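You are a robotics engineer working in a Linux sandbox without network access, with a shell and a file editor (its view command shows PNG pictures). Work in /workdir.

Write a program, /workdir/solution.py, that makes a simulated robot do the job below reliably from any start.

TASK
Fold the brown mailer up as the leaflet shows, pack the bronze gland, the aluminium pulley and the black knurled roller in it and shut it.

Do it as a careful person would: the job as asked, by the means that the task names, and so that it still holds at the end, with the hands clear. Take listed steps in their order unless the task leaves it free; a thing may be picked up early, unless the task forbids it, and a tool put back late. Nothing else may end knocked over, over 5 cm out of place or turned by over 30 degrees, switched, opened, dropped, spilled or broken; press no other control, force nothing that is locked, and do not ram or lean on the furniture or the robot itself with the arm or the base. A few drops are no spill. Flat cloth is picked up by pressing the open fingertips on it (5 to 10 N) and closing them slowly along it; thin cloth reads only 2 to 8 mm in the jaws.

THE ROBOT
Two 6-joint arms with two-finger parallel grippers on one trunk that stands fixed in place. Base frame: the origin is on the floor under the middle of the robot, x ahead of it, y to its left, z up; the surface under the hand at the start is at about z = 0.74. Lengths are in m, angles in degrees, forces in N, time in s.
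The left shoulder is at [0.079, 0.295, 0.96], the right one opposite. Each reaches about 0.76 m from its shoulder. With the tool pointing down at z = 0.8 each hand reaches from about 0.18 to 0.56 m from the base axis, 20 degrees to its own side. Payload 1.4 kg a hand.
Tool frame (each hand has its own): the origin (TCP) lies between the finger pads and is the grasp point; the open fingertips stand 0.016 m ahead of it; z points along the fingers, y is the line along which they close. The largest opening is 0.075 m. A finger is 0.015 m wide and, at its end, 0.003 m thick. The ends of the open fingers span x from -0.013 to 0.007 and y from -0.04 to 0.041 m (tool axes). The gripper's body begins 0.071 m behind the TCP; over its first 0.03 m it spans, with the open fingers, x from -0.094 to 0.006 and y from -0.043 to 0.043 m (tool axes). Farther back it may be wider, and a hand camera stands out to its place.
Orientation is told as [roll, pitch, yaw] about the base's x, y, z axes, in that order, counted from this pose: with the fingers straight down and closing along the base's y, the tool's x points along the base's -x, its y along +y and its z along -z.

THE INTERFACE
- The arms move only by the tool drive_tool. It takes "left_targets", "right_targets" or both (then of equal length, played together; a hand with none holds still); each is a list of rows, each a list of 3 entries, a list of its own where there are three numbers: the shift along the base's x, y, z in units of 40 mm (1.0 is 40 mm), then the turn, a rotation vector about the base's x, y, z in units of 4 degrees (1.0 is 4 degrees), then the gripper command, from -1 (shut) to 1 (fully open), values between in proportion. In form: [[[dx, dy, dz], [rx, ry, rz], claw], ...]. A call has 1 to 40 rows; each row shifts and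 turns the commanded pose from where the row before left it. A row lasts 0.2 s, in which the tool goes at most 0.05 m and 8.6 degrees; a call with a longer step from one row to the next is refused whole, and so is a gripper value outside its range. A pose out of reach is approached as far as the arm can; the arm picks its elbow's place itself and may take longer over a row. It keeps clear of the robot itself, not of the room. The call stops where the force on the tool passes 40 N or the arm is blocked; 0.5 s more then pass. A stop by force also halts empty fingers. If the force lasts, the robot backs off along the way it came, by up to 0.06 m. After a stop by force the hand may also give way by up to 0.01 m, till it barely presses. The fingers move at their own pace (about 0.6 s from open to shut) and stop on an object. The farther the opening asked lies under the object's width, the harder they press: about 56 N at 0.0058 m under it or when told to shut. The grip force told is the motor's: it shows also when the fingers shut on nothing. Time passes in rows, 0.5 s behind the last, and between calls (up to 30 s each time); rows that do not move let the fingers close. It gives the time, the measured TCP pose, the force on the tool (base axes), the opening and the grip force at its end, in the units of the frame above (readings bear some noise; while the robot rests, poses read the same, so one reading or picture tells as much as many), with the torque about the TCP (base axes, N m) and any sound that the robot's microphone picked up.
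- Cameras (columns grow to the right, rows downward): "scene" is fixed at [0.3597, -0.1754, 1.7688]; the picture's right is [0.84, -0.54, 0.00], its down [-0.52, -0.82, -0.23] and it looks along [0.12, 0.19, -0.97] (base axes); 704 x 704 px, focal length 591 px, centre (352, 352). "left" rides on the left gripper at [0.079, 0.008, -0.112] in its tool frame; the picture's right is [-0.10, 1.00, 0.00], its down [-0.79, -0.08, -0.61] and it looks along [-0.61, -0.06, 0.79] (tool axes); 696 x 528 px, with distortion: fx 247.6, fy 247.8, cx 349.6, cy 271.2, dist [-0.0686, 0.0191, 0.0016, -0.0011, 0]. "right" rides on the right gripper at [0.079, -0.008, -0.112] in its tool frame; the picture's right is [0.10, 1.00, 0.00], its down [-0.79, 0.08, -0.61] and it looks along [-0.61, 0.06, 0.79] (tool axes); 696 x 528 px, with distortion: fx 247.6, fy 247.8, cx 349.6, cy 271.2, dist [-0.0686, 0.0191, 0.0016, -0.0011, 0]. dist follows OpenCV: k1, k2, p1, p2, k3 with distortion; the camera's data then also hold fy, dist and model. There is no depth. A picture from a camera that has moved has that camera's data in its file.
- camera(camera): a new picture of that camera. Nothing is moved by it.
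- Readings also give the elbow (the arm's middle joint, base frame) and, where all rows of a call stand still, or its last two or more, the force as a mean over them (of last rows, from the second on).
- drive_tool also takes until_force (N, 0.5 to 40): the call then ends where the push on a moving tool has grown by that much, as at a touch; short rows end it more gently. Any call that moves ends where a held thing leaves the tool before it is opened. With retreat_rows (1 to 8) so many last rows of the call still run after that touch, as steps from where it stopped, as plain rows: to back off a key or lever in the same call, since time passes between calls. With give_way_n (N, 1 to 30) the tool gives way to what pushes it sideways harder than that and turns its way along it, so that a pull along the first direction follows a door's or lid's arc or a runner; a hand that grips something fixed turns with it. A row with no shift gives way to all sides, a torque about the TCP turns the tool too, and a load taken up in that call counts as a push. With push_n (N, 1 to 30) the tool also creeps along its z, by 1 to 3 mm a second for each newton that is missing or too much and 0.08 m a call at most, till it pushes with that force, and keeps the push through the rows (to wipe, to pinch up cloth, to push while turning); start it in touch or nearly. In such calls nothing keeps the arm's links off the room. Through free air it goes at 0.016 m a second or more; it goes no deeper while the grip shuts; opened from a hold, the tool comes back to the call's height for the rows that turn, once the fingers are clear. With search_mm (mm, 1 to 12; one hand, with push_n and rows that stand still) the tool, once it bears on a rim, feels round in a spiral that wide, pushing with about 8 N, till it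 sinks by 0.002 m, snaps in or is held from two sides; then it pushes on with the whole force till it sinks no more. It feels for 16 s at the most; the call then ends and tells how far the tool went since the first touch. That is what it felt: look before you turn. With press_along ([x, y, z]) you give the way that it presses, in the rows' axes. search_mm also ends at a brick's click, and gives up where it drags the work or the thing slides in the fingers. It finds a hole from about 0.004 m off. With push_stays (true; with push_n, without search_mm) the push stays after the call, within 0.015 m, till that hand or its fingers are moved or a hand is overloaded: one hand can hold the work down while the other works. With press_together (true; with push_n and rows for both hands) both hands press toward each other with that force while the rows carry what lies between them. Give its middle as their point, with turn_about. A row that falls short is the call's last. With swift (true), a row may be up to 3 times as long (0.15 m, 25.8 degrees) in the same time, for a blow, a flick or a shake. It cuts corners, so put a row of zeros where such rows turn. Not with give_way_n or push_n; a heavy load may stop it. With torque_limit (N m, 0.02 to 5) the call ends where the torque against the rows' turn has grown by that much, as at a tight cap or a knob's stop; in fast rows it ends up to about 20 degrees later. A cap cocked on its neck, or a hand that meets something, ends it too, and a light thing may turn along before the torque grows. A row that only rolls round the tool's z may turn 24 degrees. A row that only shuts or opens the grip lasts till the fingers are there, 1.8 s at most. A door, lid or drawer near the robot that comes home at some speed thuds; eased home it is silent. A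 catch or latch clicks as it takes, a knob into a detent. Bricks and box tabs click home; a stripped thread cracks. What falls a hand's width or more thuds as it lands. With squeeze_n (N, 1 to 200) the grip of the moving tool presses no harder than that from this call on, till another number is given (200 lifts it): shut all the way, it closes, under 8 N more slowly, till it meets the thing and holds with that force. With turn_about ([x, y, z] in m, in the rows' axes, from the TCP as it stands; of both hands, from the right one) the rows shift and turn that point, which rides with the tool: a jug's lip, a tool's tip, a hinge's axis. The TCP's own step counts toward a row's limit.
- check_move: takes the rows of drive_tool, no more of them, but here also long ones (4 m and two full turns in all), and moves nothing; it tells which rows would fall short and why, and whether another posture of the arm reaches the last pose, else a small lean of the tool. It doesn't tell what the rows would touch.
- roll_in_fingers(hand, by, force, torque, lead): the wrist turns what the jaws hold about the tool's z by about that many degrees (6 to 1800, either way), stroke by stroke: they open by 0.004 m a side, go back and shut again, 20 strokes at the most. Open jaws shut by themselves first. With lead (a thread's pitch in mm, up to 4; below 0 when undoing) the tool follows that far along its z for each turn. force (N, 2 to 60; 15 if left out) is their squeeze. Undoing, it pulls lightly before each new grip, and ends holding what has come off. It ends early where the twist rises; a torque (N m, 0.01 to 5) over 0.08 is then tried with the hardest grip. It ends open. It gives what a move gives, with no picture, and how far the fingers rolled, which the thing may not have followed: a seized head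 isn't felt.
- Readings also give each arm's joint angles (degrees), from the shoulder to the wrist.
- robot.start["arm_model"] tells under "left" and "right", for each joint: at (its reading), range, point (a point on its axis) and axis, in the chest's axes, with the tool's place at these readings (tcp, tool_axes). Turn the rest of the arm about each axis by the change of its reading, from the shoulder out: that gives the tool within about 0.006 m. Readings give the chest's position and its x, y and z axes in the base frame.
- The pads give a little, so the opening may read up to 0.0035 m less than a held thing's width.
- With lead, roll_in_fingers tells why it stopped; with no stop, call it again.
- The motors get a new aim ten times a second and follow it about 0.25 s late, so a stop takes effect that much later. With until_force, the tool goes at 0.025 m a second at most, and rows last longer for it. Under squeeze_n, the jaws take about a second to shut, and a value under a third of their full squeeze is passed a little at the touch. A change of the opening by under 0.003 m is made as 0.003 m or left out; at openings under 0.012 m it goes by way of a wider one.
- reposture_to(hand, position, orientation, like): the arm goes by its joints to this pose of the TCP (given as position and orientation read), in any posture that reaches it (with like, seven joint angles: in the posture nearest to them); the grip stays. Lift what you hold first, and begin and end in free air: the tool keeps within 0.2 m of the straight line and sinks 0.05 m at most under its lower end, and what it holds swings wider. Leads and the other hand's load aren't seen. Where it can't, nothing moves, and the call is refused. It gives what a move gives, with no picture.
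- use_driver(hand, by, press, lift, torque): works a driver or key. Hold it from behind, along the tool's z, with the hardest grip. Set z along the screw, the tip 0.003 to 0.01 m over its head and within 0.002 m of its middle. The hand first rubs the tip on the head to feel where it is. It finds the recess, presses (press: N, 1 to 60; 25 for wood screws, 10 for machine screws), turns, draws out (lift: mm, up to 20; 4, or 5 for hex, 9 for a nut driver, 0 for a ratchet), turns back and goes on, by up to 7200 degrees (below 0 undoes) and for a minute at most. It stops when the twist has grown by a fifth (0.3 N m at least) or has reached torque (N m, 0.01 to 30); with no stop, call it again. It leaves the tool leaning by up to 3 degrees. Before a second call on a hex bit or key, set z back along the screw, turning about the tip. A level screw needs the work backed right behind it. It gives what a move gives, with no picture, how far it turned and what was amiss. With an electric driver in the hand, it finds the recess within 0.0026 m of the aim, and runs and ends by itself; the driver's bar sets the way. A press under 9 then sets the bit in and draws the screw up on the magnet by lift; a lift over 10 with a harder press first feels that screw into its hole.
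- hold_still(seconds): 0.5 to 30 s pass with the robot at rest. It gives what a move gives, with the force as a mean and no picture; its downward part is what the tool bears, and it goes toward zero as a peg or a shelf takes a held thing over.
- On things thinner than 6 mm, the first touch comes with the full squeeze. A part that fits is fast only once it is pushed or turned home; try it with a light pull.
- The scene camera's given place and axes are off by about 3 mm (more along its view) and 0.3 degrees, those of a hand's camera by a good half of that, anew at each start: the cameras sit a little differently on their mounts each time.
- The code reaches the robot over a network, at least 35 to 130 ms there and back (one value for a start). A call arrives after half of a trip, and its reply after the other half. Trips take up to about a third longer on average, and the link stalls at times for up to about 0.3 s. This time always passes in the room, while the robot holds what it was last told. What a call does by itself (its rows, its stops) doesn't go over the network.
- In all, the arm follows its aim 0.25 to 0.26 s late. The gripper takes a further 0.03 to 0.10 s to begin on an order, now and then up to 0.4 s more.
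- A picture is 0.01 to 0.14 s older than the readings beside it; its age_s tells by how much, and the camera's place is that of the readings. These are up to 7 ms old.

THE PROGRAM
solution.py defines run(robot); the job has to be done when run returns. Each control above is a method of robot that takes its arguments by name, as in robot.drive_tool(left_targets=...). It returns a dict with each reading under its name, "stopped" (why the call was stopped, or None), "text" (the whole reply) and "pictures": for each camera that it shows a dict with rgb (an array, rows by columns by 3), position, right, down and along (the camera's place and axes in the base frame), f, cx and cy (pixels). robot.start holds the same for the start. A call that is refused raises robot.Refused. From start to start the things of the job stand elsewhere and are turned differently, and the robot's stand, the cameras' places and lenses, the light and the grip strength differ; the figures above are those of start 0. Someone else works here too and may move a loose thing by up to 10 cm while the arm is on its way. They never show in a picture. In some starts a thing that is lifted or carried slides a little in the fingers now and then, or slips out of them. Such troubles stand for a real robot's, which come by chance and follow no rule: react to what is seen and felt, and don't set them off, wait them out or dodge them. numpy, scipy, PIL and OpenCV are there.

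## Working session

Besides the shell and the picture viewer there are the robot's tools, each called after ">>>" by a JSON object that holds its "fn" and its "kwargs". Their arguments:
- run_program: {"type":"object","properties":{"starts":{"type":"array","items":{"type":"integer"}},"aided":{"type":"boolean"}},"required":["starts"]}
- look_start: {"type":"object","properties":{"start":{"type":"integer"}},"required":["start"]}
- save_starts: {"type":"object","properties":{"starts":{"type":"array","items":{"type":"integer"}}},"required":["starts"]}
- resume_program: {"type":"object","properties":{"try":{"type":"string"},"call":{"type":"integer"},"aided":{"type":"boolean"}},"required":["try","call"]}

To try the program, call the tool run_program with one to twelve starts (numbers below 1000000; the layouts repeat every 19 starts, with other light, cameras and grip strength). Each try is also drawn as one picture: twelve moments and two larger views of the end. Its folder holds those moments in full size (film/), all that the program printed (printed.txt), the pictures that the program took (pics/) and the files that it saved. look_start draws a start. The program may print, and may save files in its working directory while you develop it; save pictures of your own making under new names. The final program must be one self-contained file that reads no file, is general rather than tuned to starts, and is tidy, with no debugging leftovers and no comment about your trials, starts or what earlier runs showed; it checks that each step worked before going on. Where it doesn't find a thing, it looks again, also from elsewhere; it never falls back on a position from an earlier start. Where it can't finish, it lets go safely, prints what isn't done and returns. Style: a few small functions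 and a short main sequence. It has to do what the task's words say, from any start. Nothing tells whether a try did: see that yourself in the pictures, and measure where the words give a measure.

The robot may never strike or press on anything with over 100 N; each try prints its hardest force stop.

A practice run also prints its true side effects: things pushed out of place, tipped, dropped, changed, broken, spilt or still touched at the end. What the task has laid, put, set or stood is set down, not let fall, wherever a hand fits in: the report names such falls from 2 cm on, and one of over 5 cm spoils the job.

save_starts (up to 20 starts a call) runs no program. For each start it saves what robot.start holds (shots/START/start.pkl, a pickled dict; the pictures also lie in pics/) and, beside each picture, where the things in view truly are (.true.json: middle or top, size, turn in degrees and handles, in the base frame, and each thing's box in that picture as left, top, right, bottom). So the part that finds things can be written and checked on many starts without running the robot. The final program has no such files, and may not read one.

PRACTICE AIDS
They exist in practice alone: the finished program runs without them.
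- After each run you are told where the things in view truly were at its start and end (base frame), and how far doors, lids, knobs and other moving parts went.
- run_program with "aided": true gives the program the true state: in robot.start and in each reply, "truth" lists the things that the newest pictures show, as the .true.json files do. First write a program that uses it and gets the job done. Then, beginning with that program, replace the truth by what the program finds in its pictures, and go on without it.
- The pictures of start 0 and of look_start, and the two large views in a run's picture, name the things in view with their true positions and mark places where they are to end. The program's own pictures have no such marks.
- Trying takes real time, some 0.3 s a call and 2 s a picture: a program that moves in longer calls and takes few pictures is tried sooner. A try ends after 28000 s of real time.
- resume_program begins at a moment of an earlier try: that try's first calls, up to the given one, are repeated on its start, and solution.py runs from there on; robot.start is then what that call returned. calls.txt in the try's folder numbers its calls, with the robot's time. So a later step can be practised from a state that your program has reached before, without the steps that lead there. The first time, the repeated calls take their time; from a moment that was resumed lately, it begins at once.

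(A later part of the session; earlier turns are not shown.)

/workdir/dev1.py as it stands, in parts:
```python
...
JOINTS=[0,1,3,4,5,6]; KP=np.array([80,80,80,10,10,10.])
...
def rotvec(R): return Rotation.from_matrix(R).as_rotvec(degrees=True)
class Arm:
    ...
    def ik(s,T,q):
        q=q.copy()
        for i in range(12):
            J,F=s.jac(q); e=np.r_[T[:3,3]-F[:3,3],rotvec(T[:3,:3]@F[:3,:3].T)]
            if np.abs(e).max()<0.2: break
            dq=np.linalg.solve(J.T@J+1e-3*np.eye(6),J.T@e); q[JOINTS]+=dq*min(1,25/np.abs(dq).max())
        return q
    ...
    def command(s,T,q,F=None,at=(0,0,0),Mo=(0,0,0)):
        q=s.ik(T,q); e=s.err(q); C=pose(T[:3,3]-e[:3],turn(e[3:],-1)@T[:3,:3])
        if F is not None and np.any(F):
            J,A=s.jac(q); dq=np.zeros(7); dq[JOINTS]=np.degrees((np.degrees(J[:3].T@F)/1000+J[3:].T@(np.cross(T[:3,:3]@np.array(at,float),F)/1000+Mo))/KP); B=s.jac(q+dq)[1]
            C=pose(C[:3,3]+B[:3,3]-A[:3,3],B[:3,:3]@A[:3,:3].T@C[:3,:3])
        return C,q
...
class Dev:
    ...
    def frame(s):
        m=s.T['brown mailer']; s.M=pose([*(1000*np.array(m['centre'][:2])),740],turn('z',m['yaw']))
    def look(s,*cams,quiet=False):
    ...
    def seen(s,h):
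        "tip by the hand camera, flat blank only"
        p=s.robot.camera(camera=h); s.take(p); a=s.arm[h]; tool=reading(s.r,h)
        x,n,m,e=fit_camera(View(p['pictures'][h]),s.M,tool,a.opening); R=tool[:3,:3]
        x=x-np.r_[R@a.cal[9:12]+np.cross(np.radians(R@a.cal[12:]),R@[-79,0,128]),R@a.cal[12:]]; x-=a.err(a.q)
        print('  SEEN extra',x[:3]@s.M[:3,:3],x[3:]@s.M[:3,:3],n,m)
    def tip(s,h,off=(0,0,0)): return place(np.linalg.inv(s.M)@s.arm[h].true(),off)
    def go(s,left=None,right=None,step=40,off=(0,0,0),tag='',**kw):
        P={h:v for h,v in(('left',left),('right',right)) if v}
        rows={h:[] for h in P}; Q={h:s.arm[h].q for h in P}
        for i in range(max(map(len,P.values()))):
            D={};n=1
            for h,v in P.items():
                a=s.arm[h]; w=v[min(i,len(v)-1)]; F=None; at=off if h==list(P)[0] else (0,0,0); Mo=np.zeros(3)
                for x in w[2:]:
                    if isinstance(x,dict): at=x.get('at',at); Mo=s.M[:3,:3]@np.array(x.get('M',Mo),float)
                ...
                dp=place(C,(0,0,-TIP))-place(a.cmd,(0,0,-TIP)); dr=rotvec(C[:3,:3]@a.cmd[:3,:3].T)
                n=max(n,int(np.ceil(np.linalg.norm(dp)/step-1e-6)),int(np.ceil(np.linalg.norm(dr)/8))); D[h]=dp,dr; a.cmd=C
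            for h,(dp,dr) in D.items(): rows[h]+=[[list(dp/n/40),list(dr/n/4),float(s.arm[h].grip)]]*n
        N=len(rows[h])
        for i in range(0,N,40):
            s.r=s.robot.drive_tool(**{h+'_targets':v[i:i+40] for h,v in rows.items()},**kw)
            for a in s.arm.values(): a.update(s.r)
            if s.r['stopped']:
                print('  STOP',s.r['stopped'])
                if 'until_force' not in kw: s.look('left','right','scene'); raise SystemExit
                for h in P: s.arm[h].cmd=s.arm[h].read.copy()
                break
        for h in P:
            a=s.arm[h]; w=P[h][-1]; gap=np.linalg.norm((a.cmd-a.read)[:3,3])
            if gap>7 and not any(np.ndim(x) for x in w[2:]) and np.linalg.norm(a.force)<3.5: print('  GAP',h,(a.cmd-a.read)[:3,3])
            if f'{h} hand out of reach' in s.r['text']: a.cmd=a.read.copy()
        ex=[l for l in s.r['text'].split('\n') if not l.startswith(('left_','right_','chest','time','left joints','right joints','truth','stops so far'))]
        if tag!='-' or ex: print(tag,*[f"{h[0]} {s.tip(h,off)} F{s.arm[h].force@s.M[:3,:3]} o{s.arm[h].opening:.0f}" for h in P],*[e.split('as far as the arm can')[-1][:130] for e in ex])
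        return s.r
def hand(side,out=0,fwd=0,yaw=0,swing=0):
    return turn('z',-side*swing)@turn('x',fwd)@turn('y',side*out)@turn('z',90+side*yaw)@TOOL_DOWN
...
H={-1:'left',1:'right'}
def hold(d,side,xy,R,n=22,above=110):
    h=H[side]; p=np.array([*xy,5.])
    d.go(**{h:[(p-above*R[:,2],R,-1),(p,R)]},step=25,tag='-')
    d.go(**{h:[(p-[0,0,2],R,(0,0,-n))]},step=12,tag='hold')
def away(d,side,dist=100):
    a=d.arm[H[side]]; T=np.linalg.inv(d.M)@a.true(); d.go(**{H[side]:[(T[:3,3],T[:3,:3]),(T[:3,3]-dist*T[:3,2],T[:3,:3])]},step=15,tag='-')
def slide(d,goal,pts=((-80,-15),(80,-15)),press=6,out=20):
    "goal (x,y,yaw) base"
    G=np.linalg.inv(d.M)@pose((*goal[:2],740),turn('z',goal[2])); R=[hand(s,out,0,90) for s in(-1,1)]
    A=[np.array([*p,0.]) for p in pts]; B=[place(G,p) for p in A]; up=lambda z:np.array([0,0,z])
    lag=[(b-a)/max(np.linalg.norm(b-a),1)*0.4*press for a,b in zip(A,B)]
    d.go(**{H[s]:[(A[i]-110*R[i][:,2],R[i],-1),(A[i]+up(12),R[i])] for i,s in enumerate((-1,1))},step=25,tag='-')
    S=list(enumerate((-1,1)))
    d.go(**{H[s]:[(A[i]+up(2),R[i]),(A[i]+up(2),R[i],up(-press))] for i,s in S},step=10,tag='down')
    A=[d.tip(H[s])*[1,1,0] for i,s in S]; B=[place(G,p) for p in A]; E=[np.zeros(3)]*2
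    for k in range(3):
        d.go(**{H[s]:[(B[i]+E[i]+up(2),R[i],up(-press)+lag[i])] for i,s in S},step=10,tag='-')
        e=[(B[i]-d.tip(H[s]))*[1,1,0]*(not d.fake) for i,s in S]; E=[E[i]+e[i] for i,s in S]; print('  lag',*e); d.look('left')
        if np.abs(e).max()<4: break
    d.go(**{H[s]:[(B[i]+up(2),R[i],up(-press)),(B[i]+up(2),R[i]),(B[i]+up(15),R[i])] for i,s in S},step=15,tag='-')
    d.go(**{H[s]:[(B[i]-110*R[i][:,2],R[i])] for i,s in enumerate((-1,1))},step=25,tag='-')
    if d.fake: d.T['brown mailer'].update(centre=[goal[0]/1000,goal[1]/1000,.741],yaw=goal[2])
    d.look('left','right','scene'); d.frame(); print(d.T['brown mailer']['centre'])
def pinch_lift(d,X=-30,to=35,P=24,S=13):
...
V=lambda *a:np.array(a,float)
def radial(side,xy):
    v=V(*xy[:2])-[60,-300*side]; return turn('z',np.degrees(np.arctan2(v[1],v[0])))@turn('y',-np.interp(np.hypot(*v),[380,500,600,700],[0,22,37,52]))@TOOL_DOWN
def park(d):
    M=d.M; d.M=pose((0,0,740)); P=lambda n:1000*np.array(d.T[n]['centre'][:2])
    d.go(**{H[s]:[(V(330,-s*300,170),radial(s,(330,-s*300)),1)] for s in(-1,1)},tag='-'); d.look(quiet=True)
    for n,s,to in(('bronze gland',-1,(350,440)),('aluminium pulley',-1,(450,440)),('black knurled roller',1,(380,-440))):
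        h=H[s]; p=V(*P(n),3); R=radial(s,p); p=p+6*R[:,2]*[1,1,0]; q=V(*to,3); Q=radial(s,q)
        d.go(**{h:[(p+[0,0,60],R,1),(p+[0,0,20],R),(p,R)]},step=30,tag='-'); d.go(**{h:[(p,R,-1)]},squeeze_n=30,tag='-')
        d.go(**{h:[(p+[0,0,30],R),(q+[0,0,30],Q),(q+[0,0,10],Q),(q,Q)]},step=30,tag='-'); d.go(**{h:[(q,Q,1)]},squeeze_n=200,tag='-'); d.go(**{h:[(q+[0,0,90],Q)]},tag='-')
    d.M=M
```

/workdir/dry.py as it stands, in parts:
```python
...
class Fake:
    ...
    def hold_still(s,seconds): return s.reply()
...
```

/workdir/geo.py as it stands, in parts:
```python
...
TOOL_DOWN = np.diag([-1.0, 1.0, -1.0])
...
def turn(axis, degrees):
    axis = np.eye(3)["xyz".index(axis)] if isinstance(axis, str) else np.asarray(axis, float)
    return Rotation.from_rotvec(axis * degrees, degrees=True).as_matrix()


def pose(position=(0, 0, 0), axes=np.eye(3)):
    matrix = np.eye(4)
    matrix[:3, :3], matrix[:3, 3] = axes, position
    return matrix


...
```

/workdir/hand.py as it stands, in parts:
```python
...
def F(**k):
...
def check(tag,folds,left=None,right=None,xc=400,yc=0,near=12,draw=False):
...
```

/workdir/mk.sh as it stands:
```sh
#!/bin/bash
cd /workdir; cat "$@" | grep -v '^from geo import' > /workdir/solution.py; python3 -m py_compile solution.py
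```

```bash
cd /workdir && cat > e.py <<'EOF'
def run(robot):
    d=Dev(robot,10); d.M=pose((0,0,740)); a=d.arm['right']
    d.go(left=[(V(330,330,170),radial(-1,(330,300)))],tag='-')
    for x,lean,side,step in((380,0,0,10),(420,25,0,10),(440,45,0,10),(440,45,0,3),(560,30,0,10),(620,45,0,10),(400,0,45,10),(400,0,65,10)):
        p=V(x,-400,0); R=turn('x',side)@turn('y',-lean)@TOOL_DOWN; log=''
        d.go(right=[(p+[0,0,60],R,-1),(p+[0,0,10],R),(p,R)],step=20,tag='-')
        for P in range(8,35,3):
            C,_=a.command(d.M@pose(p,R),a.q,V(0,0,-P)); dq=a.ik(C,a.q)-a.q
            info=f'P{P} {(C-a.read)[:3,3]} r{np.linalg.norm(rotvec(C[:3,:3]@a.read[:3,:3].T)):.0f} {dq[JOINTS].round()}'
            r=d.go(right=[(p,R,(0,0,-P))],step=step,tag='-',soft=True)
            if r['stopped']: print('   bad',info); break
            log=info+f' F{a.force[2]:.0f}'
        print(x,lean,side,'ok',log)
        d.go(right=[(p,R),(p+[0,0,60],R)],step=20,tag='-',soft=True)
EOF
python3 - <<'EOF'
s=open('dev1.py').read()
s=s.replace("tag='',**kw):","tag='',soft=False,**kw):").replace("if 'until_force' not in kw: s.look","if 'until_force' not in kw and not soft: s.look").replace("print('  STOP',s.r['stopped'])","print('  STOP',s.r['stopped'][:85],'of',N)")
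s=s.replace("if tag!='-' or ex: print","ex=[e for e in ex if not e.startswith('stopped in')]\n        if tag!='-' or ex: print")
open('dev1.py','w').write(s)
EOF
./mk.sh geo.py fit0.py cal.py dev1.py e.py; python3 dry.py 10
```

```text
dry ok 89 calls 136 scall 33 e.py:[10]  r keepout=-33@2/2 cam
call 34 e.py:[14]  r keepout=-23@1/15 cam
call 44 e.py:[10]  r keepout=-33@7/7 cam
call 45 e.py:[14]  r keepout=-23@1/15 cam
call 79 e.py:[6]  r UNREACH=-45@3/7 J4
call 80 e.py:[10]  r UNREACH=-25@1/5 J4
call 81 e.py:[10]  r J4=1@1/2
call 89 e.py:[14]  r J4=0@6/13  r UNREACH=-45@13/13 J4
```

>>> {"fn": "run_program", "kwargs": {"starts": [10], "aided": true}}

```text
start 10: the program ran to its end; ended at 100 s after 67 calls; force stops 2, the hardest at 40 N; side effects: none; picture: runs/034_start10/film.png
truly, at the start (base frame, m): brown mailer middle [0.371, 0.037, 0.741], turned -101.0 degrees; bronze gland middle [0.336, 0.265, 0.748], turned -47.0 degrees; brown mailer inside top [0.375, 0.036, 0.743], turned -101.0 degrees; aluminium pulley middle [0.535, 0.243, 0.748], turned -148.0 degrees; black knurled roller middle [0.556, -0.235, 0.748], turned 101.0 degrees; brown mailer right outer wall middle [0.346, -0.092, 0.741], turned to -0.0 degrees (shut 90.0, open 0.0); brown mailer left front ear middle [0.31, 0.17, 0.741], turned to -0.0 degrees (shut 90.0, open 0.0); brown mailer right wall top middle [0.339, -0.128, 0.741], turned to 0.0 degrees (shut 90.0, open 0.0); brown mailer left outer wall middle [0.397, 0.166, 0.741], turned to -0.0 degrees (shut 90.0, open 0.0); brown mailer left wall top middle [0.404, 0.201, 0.741], turned to 0.0 degrees (shut 90.0, open 0.0); brown mailer right front ear middle [0.265, -0.064, 0.741], turned to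 -0.0 degrees (shut 90.0, open 0.0); brown mailer right inner wall middle [0.333, -0.163, 0.741], turned to 0.0 degrees (shut 90.0, open 0.0); brown mailer left inner wall middle [0.41, 0.236, 0.741], turned to 0.0 degrees (shut 90.0, open 0.0); brown mailer right back ear middle [0.433, -0.096, 0.741], turned to 0.0 degrees (shut 90.0, open 0.0); brown mailer left back ear middle [0.478, 0.137, 0.741], turned to 0.0 degrees (shut 90.0, open 0.0); brown mailer front wall middle [0.286, 0.053, 0.741], turned to 0.0 degrees (shut 90.0, open 0.0)
truly, at the end (base frame, m): brown mailer middle [0.371, 0.037, 0.741], turned -101.0 degrees; bronze gland middle [0.336, 0.265, 0.748], turned -47.0 degrees; brown mailer inside top [0.375, 0.036, 0.743], turned -101.0 degrees; aluminium pulley middle [0.535, 0.243, 0.748], turned -148.0 degrees; black knurled roller middle [0.556, -0.235, 0.748], turned 101.0 degrees; brown mailer left inner wall middle [0.41, 0.236, 0.741], turned to 0.0 degrees (shut 90.0, open 0.0); brown mailer left wall top middle [0.404, 0.201, 0.741], turned to 0.0 degrees (shut 90.0, open 0.0); brown mailer left front ear middle [0.31, 0.17, 0.741], turned to -0.0 degrees (shut 90.0, open 0.0); brown mailer left outer wall middle [0.397, 0.166, 0.741], turned to -0.0 degrees (shut 90.0, open 0.0); brown mailer right inner wall middle [0.333, -0.163, 0.741], turned to 0.0 degrees (shut 90.0, open 0.0); brown mailer right wall top middle [0.339, -0.128, 0.741], turned to 0.0 degrees (shut 90.0, open 0.0); brown mailer left back ear middle [0.478, 0.137, 0.741], turned to 0.0 degrees (shut 90.0, open 0.0); brown mailer right back ear middle [0.433, -0.096, 0.741], turned to 0.0 degrees (shut 90.0, open 0.0); brown mailer right outer wall middle [0.346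, -0.092, 0.741], turned to -0.0 degrees (shut 90.0, open 0.0); brown mailer right lid wing middle [0.519, -0.106, 0.741], turned to 0.0 degrees (shut 90.0, open 0.0); brown mailer front wall middle [0.286, 0.053, 0.741], turned to 0.0 degrees (shut 90.0, open 0.0)
truly, parts that move: brown mailer right outer wall turns from 90 (shut) to 0 (open) degrees: -0 at the start, -0 to -0 on the way, -0 at the end; brown mailer left front ear turns from 90 (shut) to 0 (open) degrees: -0 at the start, -0 to -0 on the way, -0 at the end; brown mailer right wall top turns from 90 (shut) to 0 (open) degrees: 0 at the start, 0 to 0 on the way, 0 at the end; brown mailer left outer wall turns from 90 (shut) to 0 (open) degrees: -0 at the start, -0 to -0 on the way, -0 at the end; brown mailer left wall top turns from 90 (shut) to 0 (open) degrees: 0 at the start, 0 to 0 on the way, 0 at the end; brown mailer right front ear turns from 90 (shut) to 0 (open) degrees: -0 at the start, -0 to -0 on the way, -0 at the end; brown mailer right inner wall turns from 90 (shut) to 0 (open) degrees: 0 at the start, 0 to 0 on the way, 0 at the end; brown mailer left inner wall turns from 90 (shut) to 0 (open) degrees: 0 at the start, 0 to 0 on the way, 0 at the end
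380 0 0 ok P32 [-20.   11.2 -49.4] r3 [-0.  7.  4. -8. -2.  0.] F29
420 25 0 ok P32 [-119.9   31.2  -51.2] r24 [-0.  7.  5. 12.  1. -0.] F25
  STOP stopped in row 2 (right hand): the arm was blocked (hand on something outside); the c of 2
   bad P20 [-111.8   32.4  -67.4] r25 [-0.  5.  3. 16.  2.  0.]
440 45 0 ok P17 [-95.8  28.3 -62.6] r21 [ 0.  4.  3. 14.  2.  0.] F14
  GAP right [15.3 -4.1 16.5]
  STOP stopped in row 4 (right hand): the force on the tool passed its limit at 40 N (the re of 7
   bad P20 [-98.8  28.8 -62.3] r21 [ 1.  6.  3. 13.  4. -1.]
440 45 0 ok P17 [-80.6  23.5 -56.4] r18 [ 1.  5.  2. 10.  3. -1.] F37
  GAP right [13.4 -3.3 16.6]
  STOP stopped in row 2 (right hand): the arm was blocked (hand on something outside); the c of 2
   bad P29 [-138.    28.2  -87.2] r26 [ 0.  8.  7. 10.  0. -1.]
560 30 0 ok P26 [-121.3   24.6  -82. ] r23 [-0.  8.  7.  8.  0. -1.] F30
  GAP right [10.7 -0.4 20.1]
  GAP right [ 2.9  2.  -6.9]
  STOP stopped in row 3 (right hand): the arm was blocked (hand on something outside); the c of 3
   bad P17 [-114.    23.9  -99.5] r23 [ 0.  6.  6. 11.  1.  0.]
620 45 0 ok P14 [-92.8  19.9 -87.4] r19 [0. 5. 5. 9. 1. 0.] F24
  GAP right [ 9.6 -1.  17.3]
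400 0 45 ok P32 [  22.4  -60.6 -108.2] r24 [  0.   6.   4. -28.  13.  -5.] F36
  GAP right [ 5.8 -1.5 12.7]
  GAP right [ -3.3   4.5 -42.6]
- r [ 398.  -400.7   40.8] F[-2.4  2.3 -0.3] o0 : row 3 (row 3: joint 4 at its end (1 is at the shoulder); short by 0.003 m and 6.0 degrees)
  STOP stopped in row 8 (right hand): the force on the tool passed its limit at 40 N (the re of 9
- r [ 401.2 -404.7    4.2] F[ 0.6 -2.4  2.8] o0 : row 7 (row 7: joint 4 at its end (1 is at the shoulder); short by 0.01 m and 1.0 degrees)
   bad P8 [ -2.1  -7.4 -85.5] r8 [ -2.  21. -18.   4.  -2. -11.]
400 0 65 ok 
- r [ 403.3 -405.8    2.4] F[-16.    9.7  18.1] o0 : row 2 (row 2: joint 4 at its end (1 is at the shoulder); short by 0.004 m and 4.0 degrees)
```

```bash
cd /workdir
python3 - <<'EOF'
s=open('dev1.py').read()
s=s.replace("            C=pose(C[:3,3]+B[:3,3]-A[:3,3]","            if np.linalg.norm((B-A)[:3,3])>135: print('OFFSET',s.h,(B-A)[:3,3],F,file=__import__('sys').stderr)\n            C=pose(C[:3,3]+B[:3,3]-A[:3,3]")
a=s.index("        h=H[s]; p=V(*P(n),3)"); b=s.index("        d.go(**{h:[(p,R,-1)]},squeeze_n=30") if "        d.go(**{h:[(p,R,-1)]},squeeze_n=30" in s else s.index("d.go(**{h:[(p,R,-1)]},squeeze_n=30")
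s=s[:a]+'''        h=H[s]; q=V(*to,3); Q=radial(s,q); old=V(0,0)
        while np.abs(P(n)-old).max()>4:
            old=P(n); p=V(*old,3); R=radial(s,p); p=p+6*R[:,2]*[1,1,0]; d.go(**{h:[(p+[0,0,60],R,1),(p+[0,0,35],R)]},step=30,tag='-'); d.look(h,'scene',quiet=True)
        d.go(**{h:[(p,R)]},step=20,tag='-'); '''+s[b:]
s=s.replace("; print('  lag',*e); d.look('left')","")
s=s.replace("step=10,tag='down')","step=10,tag='-')").replace("d.look('left','right','scene'); d.frame(); print(d.T['brown mailer']['centre'])","d.look('left','right','scene',quiet=True); d.frame(); print('slid',d.T['brown mailer']['centre'],d.T['brown mailer']['yaw'])")
s+='''
def back_pinch(d):
    p=V(-109,50,3); R=lambda a:hand(-1,0,a,90); at=(0,-39,0); F=(0,-5,-26)
    d.go(left=[(p+[0,0,50],R(-2),1),(p+[0,0,8],R(-2))],off=at,tag='-')
    d.go(left=[(p,R(-2)),(p,R(-2),(0,0,F[2]))],off=at,step=10,tag='-')
    d.go(left=[(p,R(-2),-1,F)],off=at,squeeze_n=18,tag='-'); o=d.arm['left'].opening
    d.go(left=[(p,R(a),F,dict(M=(0.25,0,0))) for a in(8,16,23)],off=(0,-o/2-2,0),step=10,tag='rolled'); d.look('left')
    d.go(left=[(p,R(23),1,(0,0,-10))],off=at,squeeze_n=200,tag='-')
    d.go(left=[(p,R(23)),(p+[-5,-15,40],R(23)),(p+[-60,0,90],R(10))],off=at,step=20,tag='-'); d.look('left'); d.frame()
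'''
open('dev1.py','w').write(s)
EOF
cat > e.py <<'EOF'
def run(robot):
    d=Dev(robot,10); park(d); slide(d,(360,50,-90),pts=((-200,0),(200,0)),press=8)
    d.go(right=[([180,30,110],hand(1,45,0,90))],tag='-')
    back_pinch(d)
    R=lambda a:hand(-1,np.interp(a,[90,125],[58,62]),0,0,np.interp(a,[0,60,100],[10,0,-10])); C=lambda a,X=-67:(polar((X,54,1.5),(0,1,0),a,186,-8),R(a))
    d.go(left=[(V(-130,240,70),R(0),-1),(V(-110,240,4),R(0)),(V(-70,240,4),R(0))],step=20,tag='under'); d.look('left')
    hold(d,1,(60,-25),hand(1,50,0,90,20),above=70,n=16)
    for A in((10,20,30,45,60),(75,90),(105,122)):
        d.go(left=[C(a) for a in A],step=15); d.look('left','right','scene')
    d.go(left=[C(a) for a in(105,90,75,60,45)]+[C(45,-130)],step=15); d.look('left','right','scene')
EOF
./mk.sh geo.py fit0.py cal.py dev1.py e.py; python3 dry.py 10
cat > /tmp/c.py <<'EOF'
import sys; sys.path.insert(0,'/workdir')
from hand import *
V=lambda *a:np.array(a,float)
def polar(h,u,a,r,t=0):
    u=np.array(u,float); z=np.array([0,0,1.]); c,s=np.cos(np.radians(a)),np.sin(np.radians(a))
    return np.array(h,float)+r*(u*c+z*s)+t*(z*c-u*s)
EOF
cat /tmp/c.py - > /tmp/c1.py <<'EOF'
R=lambda a:hand(-1,np.interp(a,[90,125],[58,62]),0,0,np.interp(a,[0,60,100],[10,0,-10]))
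for a in(10,45,90,122): check(f'{a}',F(B=a+2),left=(polar((-67,54,1.5),(0,1,0),a,186,-8),R(a),0),right=(V(60,-25,3),hand(1,50,0,90,20),0),xc=360,yc=50)
EOF
python3 /tmp/c1.py
```

```text
dry ok 38 calls 78 s
10 L: UNREACH 1 [ 2. 94. 12. 57. 34. 20.] lid/f0+=7 flap/f1-=-4 | R: floor/f0-=-1 ri/cam=10 plate/fore=8
45 L: flap/f1-=-3 | R: floor/f0-=-1 ri/cam=10 plate/fore=8
90 L: lid/f0+=10 flap/f0-=7 | R: floor/f0-=-1 ri/cam=10 plate/fore=8
122 L: flap/f0+=6 | R: floor/f0-=-1 lid/body=-16 flap/body=-6 ri/cam=10 rw/body=-16 plate/fore=8OFFSET left [-130.6   37.9  -60.4] [ -5.  -0. -26.]
call 32 e.py:[6]  l UNREACH=-12@13/22 J4
call 35 e.py:[9]  l UNREACH=-1@2/16 J3
call 38 e.py:[10]  l J4=1@25/25
```

```bash
cd /workdir && cat /tmp/c.py - > /tmp/c1.py <<'EOF'
R=lambda a:hand(-1,60,0,0,np.interp(a,[0,60,100],[22,5,-5]))
for a in(10,45,90,108): check(f'{a}',F(B=a+2),left=(polar((-67,54,1.5),(0,1,0),a,186,-8),R(a),0),right=(V(70,-25,3),hand(1,50,0,90,25),0),xc=360,yc=50)
print('stage 2')
for X in(-70,-30):
  R=lambda a:hand(-1,np.interp(a,[50,110,170],[68,55,30]),0,90,np.interp(a,[50,110,170],[-22,-20,0]))
  for a in(50,70,90,110,130,150,170): check(f'{a}',F(B=a+2),left=(polar((X,54,1.5),(0,1,0),a,100,-4),R(a),0),right=(V(160,10,3),hand(1,35,0,90,0),70),xc=360,yc=50)
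EOF
python3 /tmp/c1.py
```

```text
10 L: lid/f1+=3 flap/f1-=-4 lw/f3+=9 | R: floor/f0-=-1 front/f1+=11 ro/f0-=9 plate/fore=6
45 L: lid/f0+=10 flap/f1-=-3 | R: floor/f0-=-1 front/f1+=11 ro/f0-=9 plate/fore=6
90 L: lid/f0-=10 flap/f1+=7 | R: floor/f0-=-1 front/f1+=11 ro/f0-=9 plate/fore=6
108 L: flap/f0+=6 | R: floor/f0-=-1 front/f1+=11 lid/f3-=2 ro/f0-=9 rw/body=-4 plate/fore=6
stage 2
50 L: UNREACH 44 [   4.   76.   37.   88.   27. -118.] lid/f1+=-5 flap/f2+=12 lw/f4-=-9 | R: ro/f0+=-2 rt/f0+=-2 ri/f0+=3 rbe/f0-=10
70 L: UNREACH 10 [   6.   58.   65.   86.   30. -118.] lid/f2+=-7 flap/f2+=-2 lw/f4-=-9 | R: ro/f0+=-2 rt/f0+=-2 ri/f0+=3 rbe/f0-=9 rw/f3-=6
90 L: lim4[   8.   45.   84.   72.   33. -114.] lid/f2-=-1 flap/f2-=1 lw/f3-=-1 | R: ro/f0+=-2 rt/f0+=-2 ri/f0+=3 rbe/f1-=2 rw/body=-7
110 L: lid/f0-=3 lw/f0-=6 | R: ro/f0+=-2 rt/f0+=-2 ri/f0+=3 rbe/f1-=5 rw/body=-9
130 L: lid/f0+=3 lw/f0-=6 | R: ro/f0+=-2 rt/f0+=-2 ri/f0+=3 rbe/f0-=8 rw/f4+=-8
150 L: lid/f0-=2 lw/f0-=7 | R: ro/f0+=-2 rt/f0+=-2 ri/f0+=3 rbe/f0-=8 rw/f1+=6
170 L: lid/f0+=3 lw/f0-=11 plate/fore=20 | R: ro/f0+=-2 rt/f0+=-2 ri/f0+=3 rbe/f0-=9
50 L: UNREACH 16 [   9.   73.   42.   88.   25. -118.] lid/f4+=-9 flap/body=-12 lw/body=-16 | R: ro/f0+=-2 rt/f0+=-2 ri/f0+=3 rbe/f0-=10
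70 L: lim6[  11.   56.   67.   77.   28. -112.] lid/f4-=-9 flap/body=-16 lw/body=-16 | R: ro/f0+=-2 rt/f0+=-2 ri/f0+=3 rbe/f0-=9 rw/f3-=6
90 L: lid/f4-=-4 flap/body=-12 lw/body=-7 | R: ro/f0+=-2 rt/f0+=-2 ri/f0+=3 rbe/f1-=2 rw/body=-7
110 L: lid/f0-=3 flap/body=10 lw/body=6 | R: ro/f0+=-2 rt/f0+=-2 ri/f0+=3 rbe/f1-=5 rw/body=-9
130 L: lid/f0+=3 | R: ro/f0+=-2 rt/f0+=-2 ri/f0+=3 rbe/f0-=8 rw/f4+=-8
150 L: lid/f0-=2 plate/fore=23 | R: ro/f0+=-2 rt/f0+=-2 ri/f0+=3 rbe/f0-=8 rw/f1+=6
170 L: lid/f0+=3 plate/fore=9 | R: ro/f0+=-2 rt/f0+=-2 ri/f0+=3 rbe/f0-=9
```

```bash
cd /workdir && cat /tmp/c.py - > /tmp/c1.py <<'EOF'
R=lambda a:hand(-1,60,0,0,np.interp(a,[0,60,100],[22,5,-5]))
for a in(100,): check(f'{a}',F(B=a+2),left=(polar((-67,54,1.5),(0,1,0),a,186,-8),R(a),0),right=(V(70,-25,3),hand(1,52,0,90,22),0),xc=360,yc=50)
print('stage 2')
I=np.interp
R=lambda a:hand(-1,I(a,[45,110,170],[68,62,35]),0,I(a,[100,150],[0,80]),I(a,[45,90,140,170],[2,-10,-20,-10]))
for a in(45,60,75,90,110,130,150,170): check(f'{a}',F(B=a),left=(polar((-55,54,1.5),(0,1,0),a,I(a,[110,160],[190,150]),-8),R(a),0),right=(V(160,0,3),hand(1,45,0,90,0),0),xc=360,yc=50)
EOF
python3 /tmp/c1.py
```

```text
100 L: lid/f0-=12 flap/f0+=7 | R: floor/f0-=-2 front/f1+=11 lid/body=9 ro/f0-=8 ri/cam=9 rw/body=9 table/cam=9 plate/fore=12
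stage 2
45 L: lid/f0+=10 flap/f1-=-6 | R: ro/f0+=-2 rt/f0-=-2 ri/f0+=2
60 L: lid/f0+=10 flap/f1-=-5 | R: ro/f0+=-2 rt/f0-=-2 ri/f0+=2
75 L: lid/f0+=12 flap/f1-=-2 | R: ro/f0+=-2 rt/f0-=-2 ri/f0+=2
90 L: flap/f0-=2 | R: ro/f0+=-2 rt/f0-=-2 ri/f0+=2 rw/body=8
110 L: flap/f0+=2 | R: ro/f0+=-2 rt/f0-=-2 ri/f0+=2 rw/f4-=0
130 L: lid/f0+=2 flap/f0-=1 | R: ro/f0+=-2 rt/f0-=-2 ri/f0+=2 rw/f2+=4
150 L: lid/f0-=3 flap/f0-=11 | R: ro/f0+=-2 rt/f0-=-2 ri/f0+=2 rbe/f0-=11
170 L: lid/f0-=4 plate/fore=11 | R: ro/f0+=-2 rt/f0-=-2 ri/f0+=2 rbe/f0+=9
```

```bash
cd /workdir && cat > e.py <<'EOF'
I=np.interp
def run(robot):
    d=Dev(robot,10); park(d); slide(d,(360,50,-90),pts=((-200,0),(200,0)),press=8)
    d.go(right=[([180,30,110],hand(1,45,0,90))],tag='-')
    back_pinch(d)
    R=lambda a:hand(-1,60,0,0,I(a,[0,60,100],[22,5,-5])); C=lambda a,X=-67:(polar((X,54,1.5),(0,1,0),a,186,-8),R(a))
    d.go(left=[(V(-150,150,90),R(0),-1),(V(-130,230,60),R(0)),(V(-110,235,4),R(0)),(V(-70,242,4),R(0))],step=20,tag='under'); d.look('left')
    hold(d,1,(70,-25),hand(1,50,0,90,22),above=70,n=15)
    for A in((10,20,30,45,60),(75,90,98)):
        d.go(left=[C(a) for a in A],step=15); d.look('left','right','scene')
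    d.go(left=[C(a) for a in(90,75,60,45,36)]+[C(36,-130)],step=15); d.look('left','right','scene')
    away(d,1,60); d.look('left','right','scene'); d.frame(); a0=d.A['B']
    hold(d,1,(158,0),hand(1,35,0,0),above=70,n=20)
    R=lambda a:hand(-1,I(a,[45,110,170],[68,62,35]),0,I(a,[100,150],[0,80]),I(a,[45,90,140,170],[2,-10,-20,-10]))
    C=lambda a,X=-55:(polar((X,54,1.5),(0,1,0),a,I(a,[110,160],[190,150]),-8),R(a))
    d.go(left=[C(a0-10,-120),C(a0-10)],step=15)
    for A in((a0+5,a0+15),(80,90),(100,110,120,130)):
        d.go(left=[C(a) for a in A],step=15); d.look('left','right','scene')
    robot.hold_still(seconds=30); d.look('left','right','scene')
    d.go(left=[C(a) for a in(115,100,85,70,60)],step=15); d.look('left','right','scene')
    d.go(left=[C(a) for a in range(70,171,10)],step=15); d.look('left','right','scene')
    d.go(left=[C(a) for a in range(160,69,-10)]+[C(70,-130)],step=15); d.look('left','right','scene')
EOF
./mk.sh geo.py fit0.py cal.py dev1.py e.py; python3 dry.py 10
```

```text
dry ok 47 calls 111 sOFFSET left [-130.6   37.9  -60.4] [ -5.  -0. -26.]
call 41 e.py:[16]  l UNREACH=-3@4/9 J4
call 47 e.py:[22]  l J4=1@31/33  l UNREACH=-24@33/33 J4
```

```bash
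cd /workdir && python3 - <<'EOF'
s=open('e.py').read()
s=s.replace("d.go(left=[C(a0-10,-120),C(a0-10)],step=15)","S=lambda a:(C(a,-110)[0],hand(-1,68,0,0,8))\n    d.go(left=[S(a0-10),C(a0-10)],step=15)").replace("[C(70,-130)]","[S(70)]")
open('e.py','w').write(s)
EOF
./mk.sh geo.py fit0.py cal.py dev1.py e.py; python3 dry.py 10
```

```text
dry ok 47 calls 110 sOFFSET left [-130.6   37.9  -60.4] [ -5.  -0. -26.]
```

>>> {"fn": "run_program", "kwargs": {"starts": [10], "aided": true}}

```text
start 10: the program ran to its end; ended at 155 s after 96 calls; force stops 0; side effects: parts mailer right side is still touched; picture: runs/035_start10/film.png
truly, at the start (base frame, m): brown mailer middle [0.371, 0.037, 0.741], turned -101.0 degrees; bronze gland middle [0.336, 0.265, 0.748], turned -47.0 degrees; brown mailer inside top [0.375, 0.036, 0.743], turned -101.0 degrees; aluminium pulley middle [0.535, 0.243, 0.748], turned -148.0 degrees; black knurled roller middle [0.556, -0.235, 0.748], turned 101.0 degrees; brown mailer right outer wall middle [0.346, -0.092, 0.741], turned to -0.0 degrees (shut 90.0, open 0.0); brown mailer left front ear middle [0.31, 0.17, 0.741], turned to -0.0 degrees (shut 90.0, open 0.0); brown mailer right wall top middle [0.339, -0.128, 0.741], turned to 0.0 degrees (shut 90.0, open 0.0); brown mailer left outer wall middle [0.397, 0.166, 0.741], turned to -0.0 degrees (shut 90.0, open 0.0); brown mailer left wall top middle [0.404, 0.201, 0.741], turned to 0.0 degrees (shut 90.0, open 0.0); brown mailer right front ear middle [0.265, -0.064, 0.741], turned to -0.0 degrees (shut 90.0, open 0.0); brown mailer right inner wall middle [0.333, -0.163, 0.741], turned to 0.0 degrees (shut 90.0, open 0.0); brown mailer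 left inner wall middle [0.41, 0.236, 0.741], turned to 0.0 degrees (shut 90.0, open 0.0); brown mailer right back ear middle [0.433, -0.096, 0.741], turned to 0.0 degrees (shut 90.0, open 0.0); brown mailer left back ear middle [0.478, 0.137, 0.741], turned to 0.0 degrees (shut 90.0, open 0.0); brown mailer front wall middle [0.286, 0.053, 0.741], turned to 0.0 degrees (shut 90.0, open 0.0)
truly, at the end (base frame, m): brown mailer middle [0.361, 0.044, 0.742], turned -95.0 degrees; bronze gland middle [0.351, 0.441, 0.748], turned -15.0 degrees; brown mailer inside top [0.365, 0.044, 0.743], turned -95.0 degrees; aluminium pulley middle [0.452, 0.439, 0.748], turned -122.0 degrees; black knurled roller middle [0.384, -0.437, 0.748], turned 71.0 degrees; brown mailer right wall top middle [0.346, -0.123, 0.741], turned to 0.4 degrees (shut 90.0, open 0.0); brown mailer right inner wall middle [0.342, -0.158, 0.742], turned to 0.0 degrees (shut 90.0, open 0.0); brown mailer right outer wall middle [0.349, -0.087, 0.741], turned to -0.0 degrees (shut 90.0, open 0.0); brown mailer right front ear middle [0.265, -0.066, 0.742], turned to 0.0 degrees (shut 90.0, open 0.0); brown mailer right back ear middle [0.435, -0.082, 0.742], turned to 0.0 degrees (shut 90.0, open 0.0); brown mailer left back ear middle [0.457, 0.155, 0.742], turned to 0.0 degrees (shut 90.0, open 0.0); brown mailer right lid wing middle [0.522, -0.082, 0.742], turned to 0.0 degrees (shut 90.0, open 0.0); brown mailer left lid wing middle [0.543, 0.139, 0.742], turned to -0.0 degrees (shut 90.0, open 0.0); brown mailer front wall middle [0.275, 0.052, 0.742], turned to 0.0 degrees (shut 90.0, open 0.0); brown mailer back wall middle [0.448, 0.036, 0.741], turned to -0.0 degrees (shut 90.0, open 0.0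); brown mailer left outer wall middle [0.373, 0.175, 0.742], turned to 0.0 degrees (shut 90.0, open 0.0)
truly, parts that move: brown mailer right outer wall turns from 90 (shut) to 0 (open) degrees: -0 at the start, -0 to -0 on the way, -0 at the end; brown mailer left front ear turns from 90 (shut) to 0 (open) degrees: -0 at the start, -0 to -0 on the way, 0 at the end; brown mailer right wall top turns from 90 (shut) to 0 (open) degrees: 0 at the start, -0.1 to 0.4 on the way, 0.4 at the end; brown mailer left outer wall turns from 90 (shut) to 0 (open) degrees: -0 at the start, -0 to -0 on the way, 0 at the end; brown mailer left wall top turns from 90 (shut) to 0 (open) degrees: 0 at the start, -0.1 to 0 on the way, -0.1 at the end; brown mailer right front ear turns from 90 (shut) to 0 (open) degrees: -0 at the start, -0 to -0 on the way, 0 at the end; brown mailer right inner wall turns from 90 (shut) to 0 (open) degrees: 0 at the start, 0 to 0.1 on the way, 0 at the end; brown mailer left inner wall turns from 90 (shut) to 0 (open) degrees: 0 at the start, 0 to 0.1 on the way, 0.1 at the end
  GAP right [8.9 1.6 4.2]
slid [0.361, 0.044, 0.742] -95.0
OFFSET left [-122.    37.2  -71.6] [ -5.    0.4 -26. ]
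rolled l [-110.    22.7  -11.3] F[ 1.9  0.3 25.2] o0
  LOOK [-0.  1.] -95.0 tilt 0 
  LOOK [-0.  0.] -95.0 tilt 0 
under l [-72.6 240.8   7.6] F[-0.  -2.2  0.3] o0
  LOOK [-0.  0.] -95.0 tilt 0 
hold r [ 67.2 -30.9   7.5] F[ 0.8 -0.  15.2] o0
 l [-68.4 156.2 152.9] F[ 0.2  1.1 -0.7] o0
  LOOK [-0.  0.] -95.0 tilt 0 
 l [-68.8  37.7 185.6] F[0.2 1.1 0.7] o0
  LOOK [-0.  0.] -95.0 tilt 0 
 l [-130.   209.3  107.7] F[ 0.1 -2.2  1. ] o0
  LOOK [-0.  0.] -95.0 tilt 0 
  LOOK [-0.  0.] -95.0 tilt 0 
hold r [161.8  -6.2   0.4] F[ 0.7 -0.1 20.3] o0
  GAP left [  23.6  -76.3 -134.3]
 l [-129.   210.1   94.8] F[-0.2  1.4 -0.3] o0 : row 1 (row 1: the arm can't take that pose from this posture; short by 0.004 m and 0.0 degrees)
  GAP left [ 22.2 -72.9 -45.5]
 l [-125.7  211.1   88.4] F[-0.4 -0.3  1.3] o0 : row 1 (row 1: the arm can't take that pose from this posture; short by 0.007 m and 1.0 degrees)
  LOOK [-0.  0.] -95.0 tilt 0 
 l [-54.6  63.8 189.2] F[ 0.9  0.3 -0.3] o0
  LOOK [-0.  0.] -95.0 tilt 0 
 l [-52.7 -51.6 139.7] F[ 0.2 -0.4 -0.1] o0
  LOOK [-0.  0.] -95.0 tilt 0 
  LOOK [-0.  0.] -95.0 tilt 0 
 l [-51.4 152.4 167.1] F[0.6 0.4 0.8] o0
  LOOK [-0.  0.] -95.0 tilt 0 
 l [-53.4 -92.1  38.9] F[ 0.3  0.1 -0.6] o0
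  LOOK [-0.  0.] -95.0 tilt 0 
 l [-107.8  125.3  173.2] F[ 0.6 -1.1 -1. ] o0
  LOOK [-0.  0.] -95.0 tilt 0
```

```bash
cd /workdir && python3 - <<'EOF'
s=open('dev1.py').read()
a=s.index("def back_pinch")
s=s[:a]+'''def settle(d,h,p,R,at=(0,0,0),*extra):
    "go to p in free air, correcting by the readings"
    p=V(*p); e=0*p
    for k in range(3):
        d.go(**{h:[(p+e,R,*extra)]},off=at,step=15,tag='-'); m=p-d.tip(h,at); e=e+0.8*m
        if np.abs(m[:2]).max()<1: break
    return e*[1,1,0]
def back_pinch(d):
    p=V(-109,48.9,3); R=lambda a:hand(-1,0,a,90); at=(0,-36.5,0); F=(0,-5,-25)
    d.go(left=[(p+[0,0,50],R(-2),0.867),(p+[0,0,15],R(-2))],off=at,tag='-'); p=p+settle(d,'left',p+[0,0,6],R(-2),at); print(d.tip('left',at),d.arm['left'].opening)
    if not d.fake: d.seen('left')
    d.go(left=[(p,R(-2)),(p,R(-2),(0,0,F[2]))],off=at,step=10,tag='-'); d.look('left',quiet=True)
    d.go(left=[(p,R(-2),-1,F)],off=at,squeeze_n=18,tag='-'); o=d.arm['left'].opening
    d.go(left=[(p,R(a),F,dict(M=(0.25,0,0))) for a in(8,16,23)],off=(0,-o/2-2,0),step=10,tag=f'rolled {o}'); d.look('left')
    d.go(left=[(p,R(23),1,(0,0,-10))],off=at,squeeze_n=200,tag='-')
    d.go(left=[(p,R(23)),(p+[-5,-15,40],R(23)),(p+[-60,0,90],R(10))],off=at,step=20,tag='-'); d.look('left'); d.frame()
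    assert d.A['B']>3
'''
open('dev1.py','w').write(s)
EOF
./mk.sh geo.py fit0.py cal.py dev1.py e.py; python3 dry.py 10
```

```text
dry ok 48 calls 110 sOFFSET left [-126.2   36.8  -59.1] [ -5.  -0. -25.]
```

>>> {"fn": "run_program", "kwargs": {"starts": [10], "aided": true}}

```text
start 10: the program ran to its end; ended at 154 s after 99 calls; force stops 0; side effects: parts mailer right side is still touched; picture: runs/036_start10/film.png
truly, at the start (base frame, m): brown mailer middle [0.371, 0.037, 0.741], turned -101.0 degrees; bronze gland middle [0.336, 0.265, 0.748], turned -47.0 degrees; brown mailer inside top [0.375, 0.036, 0.743], turned -101.0 degrees; aluminium pulley middle [0.535, 0.243, 0.748], turned -148.0 degrees; black knurled roller middle [0.556, -0.235, 0.748], turned 101.0 degrees; brown mailer right outer wall middle [0.346, -0.092, 0.741], turned to -0.0 degrees (shut 90.0, open 0.0); brown mailer left front ear middle [0.31, 0.17, 0.741], turned to -0.0 degrees (shut 90.0, open 0.0); brown mailer right wall top middle [0.339, -0.128, 0.741], turned to 0.0 degrees (shut 90.0, open 0.0); brown mailer left outer wall middle [0.397, 0.166, 0.741], turned to -0.0 degrees (shut 90.0, open 0.0); brown mailer left wall top middle [0.404, 0.201, 0.741], turned to 0.0 degrees (shut 90.0, open 0.0); brown mailer right front ear middle [0.265, -0.064, 0.741], turned to -0.0 degrees (shut 90.0, open 0.0); brown mailer right inner wall middle [0.333, -0.163, 0.741], turned to 0.0 degrees (shut 90.0, open 0.0); brown mailer left inner wall middle [0.41, 0.236, 0.741], turned to 0.0 degrees (shut 90.0, open 0.0); brown mailer right back ear middle [0.433, -0.096, 0.741], turned to 0.0 degrees (shut 90.0, open 0.0); brown mailer left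 back ear middle [0.478, 0.137, 0.741], turned to 0.0 degrees (shut 90.0, open 0.0); brown mailer front wall middle [0.286, 0.053, 0.741], turned to 0.0 degrees (shut 90.0, open 0.0)
truly, at the end (base frame, m): brown mailer middle [0.361, 0.045, 0.742], turned -96.0 degrees; bronze gland middle [0.351, 0.44, 0.748], turned -15.0 degrees; brown mailer inside top [0.365, 0.045, 0.743], turned -96.0 degrees; aluminium pulley middle [0.451, 0.439, 0.748], turned -122.0 degrees; black knurled roller middle [0.383, -0.436, 0.748], turned 71.0 degrees; brown mailer right wall top middle [0.345, -0.122, 0.741], turned to 0.4 degrees (shut 90.0, open 0.0); brown mailer right inner wall middle [0.341, -0.157, 0.742], turned to 0.1 degrees (shut 90.0, open 0.0); brown mailer right outer wall middle [0.349, -0.086, 0.741], turned to -0.0 degrees (shut 90.0, open 0.0); brown mailer right front ear middle [0.265, -0.065, 0.742], turned to 0.0 degrees (shut 90.0, open 0.0); brown mailer right back ear middle [0.435, -0.081, 0.744], turned to 0.0 degrees (shut 90.0, open 0.0); brown mailer left lid wing middle [0.544, 0.139, 0.747], turned to 0.0 degrees (shut 90.0, open 0.0); brown mailer left back ear middle [0.458, 0.155, 0.744], turned to -0.0 degrees (shut 90.0, open 0.0); brown mailer right lid wing middle [0.522, -0.083, 0.747], turned to 0.0 degrees (shut 90.0, open 0.0); brown mailer front wall middle [0.275, 0.054, 0.742], turned to 0.0 degrees (shut 90.0, open 0.0); brown mailer back wall middle [0.448, 0.037, 0.744], turned to 3.8 degrees (shut 90.0, open 0.0); brown mailer left outer wall middle [0.374, 0.176, 0.741], turned to -0.0 degrees (shut 90.0, open 0.0)
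truly, parts that move: brown mailer right outer wall turns from 90 (shut) to 0 (open) degrees: -0 at the start, -0 to 0.1 on the way, -0 at the end; brown mailer left front ear turns from 90 (shut) to 0 (open) degrees: -0 at the start, -0 to 0.2 on the way, 0.2 at the end; brown mailer right wall top turns from 90 (shut) to 0 (open) degrees: 0 at the start, -0.1 to 0.4 on the way, 0.4 at the end; brown mailer left outer wall turns from 90 (shut) to 0 (open) degrees: -0 at the start, -0 to -0 on the way, -0 at the end; brown mailer left wall top turns from 90 (shut) to 0 (open) degrees: 0 at the start, 0 to 0.1 on the way, 0.1 at the end; brown mailer right front ear turns from 90 (shut) to 0 (open) degrees: -0 at the start, -0 to -0 on the way, 0 at the end; brown mailer right inner wall turns from 90 (shut) to 0 (open) degrees: 0 at the start, 0 to 0.1 on the way, 0.1 at the end; brown mailer left inner wall turns from 90 (shut) to 0 (open) degrees: 0 at the start, 0 to 0.1 on the way, 0 at the end
  GAP right [6.2 1.8 3.1]
slid [0.361, 0.045, 0.742] -95.0
[-108.5   48.8   10.8] 70.2
  SEEN extra [-1.5 -0.4 -0.3] [0.2 0.  0.7] 216 230
OFFSET left [-117.2   35.3  -70.1] [ -5.    0.4 -25. ]
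rolled 68.5 l [-110.3   39.    -3.2] F[-0.2  4.7 23.7] o64
  LOOK [0. 0.] -95.0 tilt 0 B=25 lbe=8
  LOOK [0. 0.] -95.0 tilt 3 
under l [-71.7 240.8   5.7] F[-0.2 -1.2  0.7] o0
  LOOK [1. 0.] -95.0 tilt 3 B=4 Lid=-1
  GAP right [-4.  -4.9 -8.2]
hold r [ 69.4 -30.6   7.1] F[ 0.7  0.7 14.6] o0
 l [-69.  151.5 152.7] F[ 0.8 -2.5  0.3] o0
  LOOK [0. 0.] -96.0 tilt 0 B=3 Lid=-2
 l [-66.9  35.5 185.5] F[-0.1  1.3  0. ] o0
  LOOK [0. 0.] -96.0 tilt 0 B=3
 l [-129.3  206.3  104.9] F[ 1.  -2.7  0.3] o0
  LOOK [0. 0.] -96.0 tilt 0 B=3 Lid=-2
  LOOK [0. 0.] -96.0 tilt 2 B=4 Lid=-2
hold r [161.5  -2.1   0.4] F[ 0.3  0.9 20.6] o0
  GAP left [  27.6  -79.2 -115.5]
 l [-131.1  206.5   87.4] F[ 0.2 -0.9  1. ] o0 : row 2 (row 2: the arm can't take that pose from this posture; short by 0.012 m and 1.0 degrees)
  GAP left [ 20.6 -77.9 -33.4]
 l [-130.4  207.9   87.6] F[-0.1 -0.2 -0.6] o0 : row 1 (row 1: the arm can't take that pose from this posture; short by 0.011 m and 1.0 degrees)
  LOOK [0. 0.] -96.0 tilt 0 Lid=-2
 l [-51.9  62.8 187.5] F[ 0.7 -2.5 -0.3] o0
  LOOK [0. 0.] -96.0 tilt 0 B=4
 l [-53.5 -51.7 137.9] F[-0.3  0.4 -0.2] o0
  LOOK [0. 0.] -96.0 tilt 0 B=4
  LOOK [0. 0.] -96.0 tilt 0 B=4
  GAP left [23.4  0.2 -8.8]
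 l [-52.1 132.9 170.7] F[ 0.7 -1.8 -1.1] o0 : row 18 (row 18: joint 4 at its end (1 is at the shoulder); short by 0.013 m and 1.0 degrees)
  LOOK [0. 0.] -96.0 tilt 0 B=4 Lid=-2
 l [-54.1 -90.2  37. ] F[-0.2 -0.5 -1.3] o0
  LOOK [0. 0.] -96.0 tilt 0 
 l [-109.7  127.4  175.4] F[-1.4  3.9  0.7] o0
  LOOK [0. 0.] -96.0 tilt 0 B=4
```

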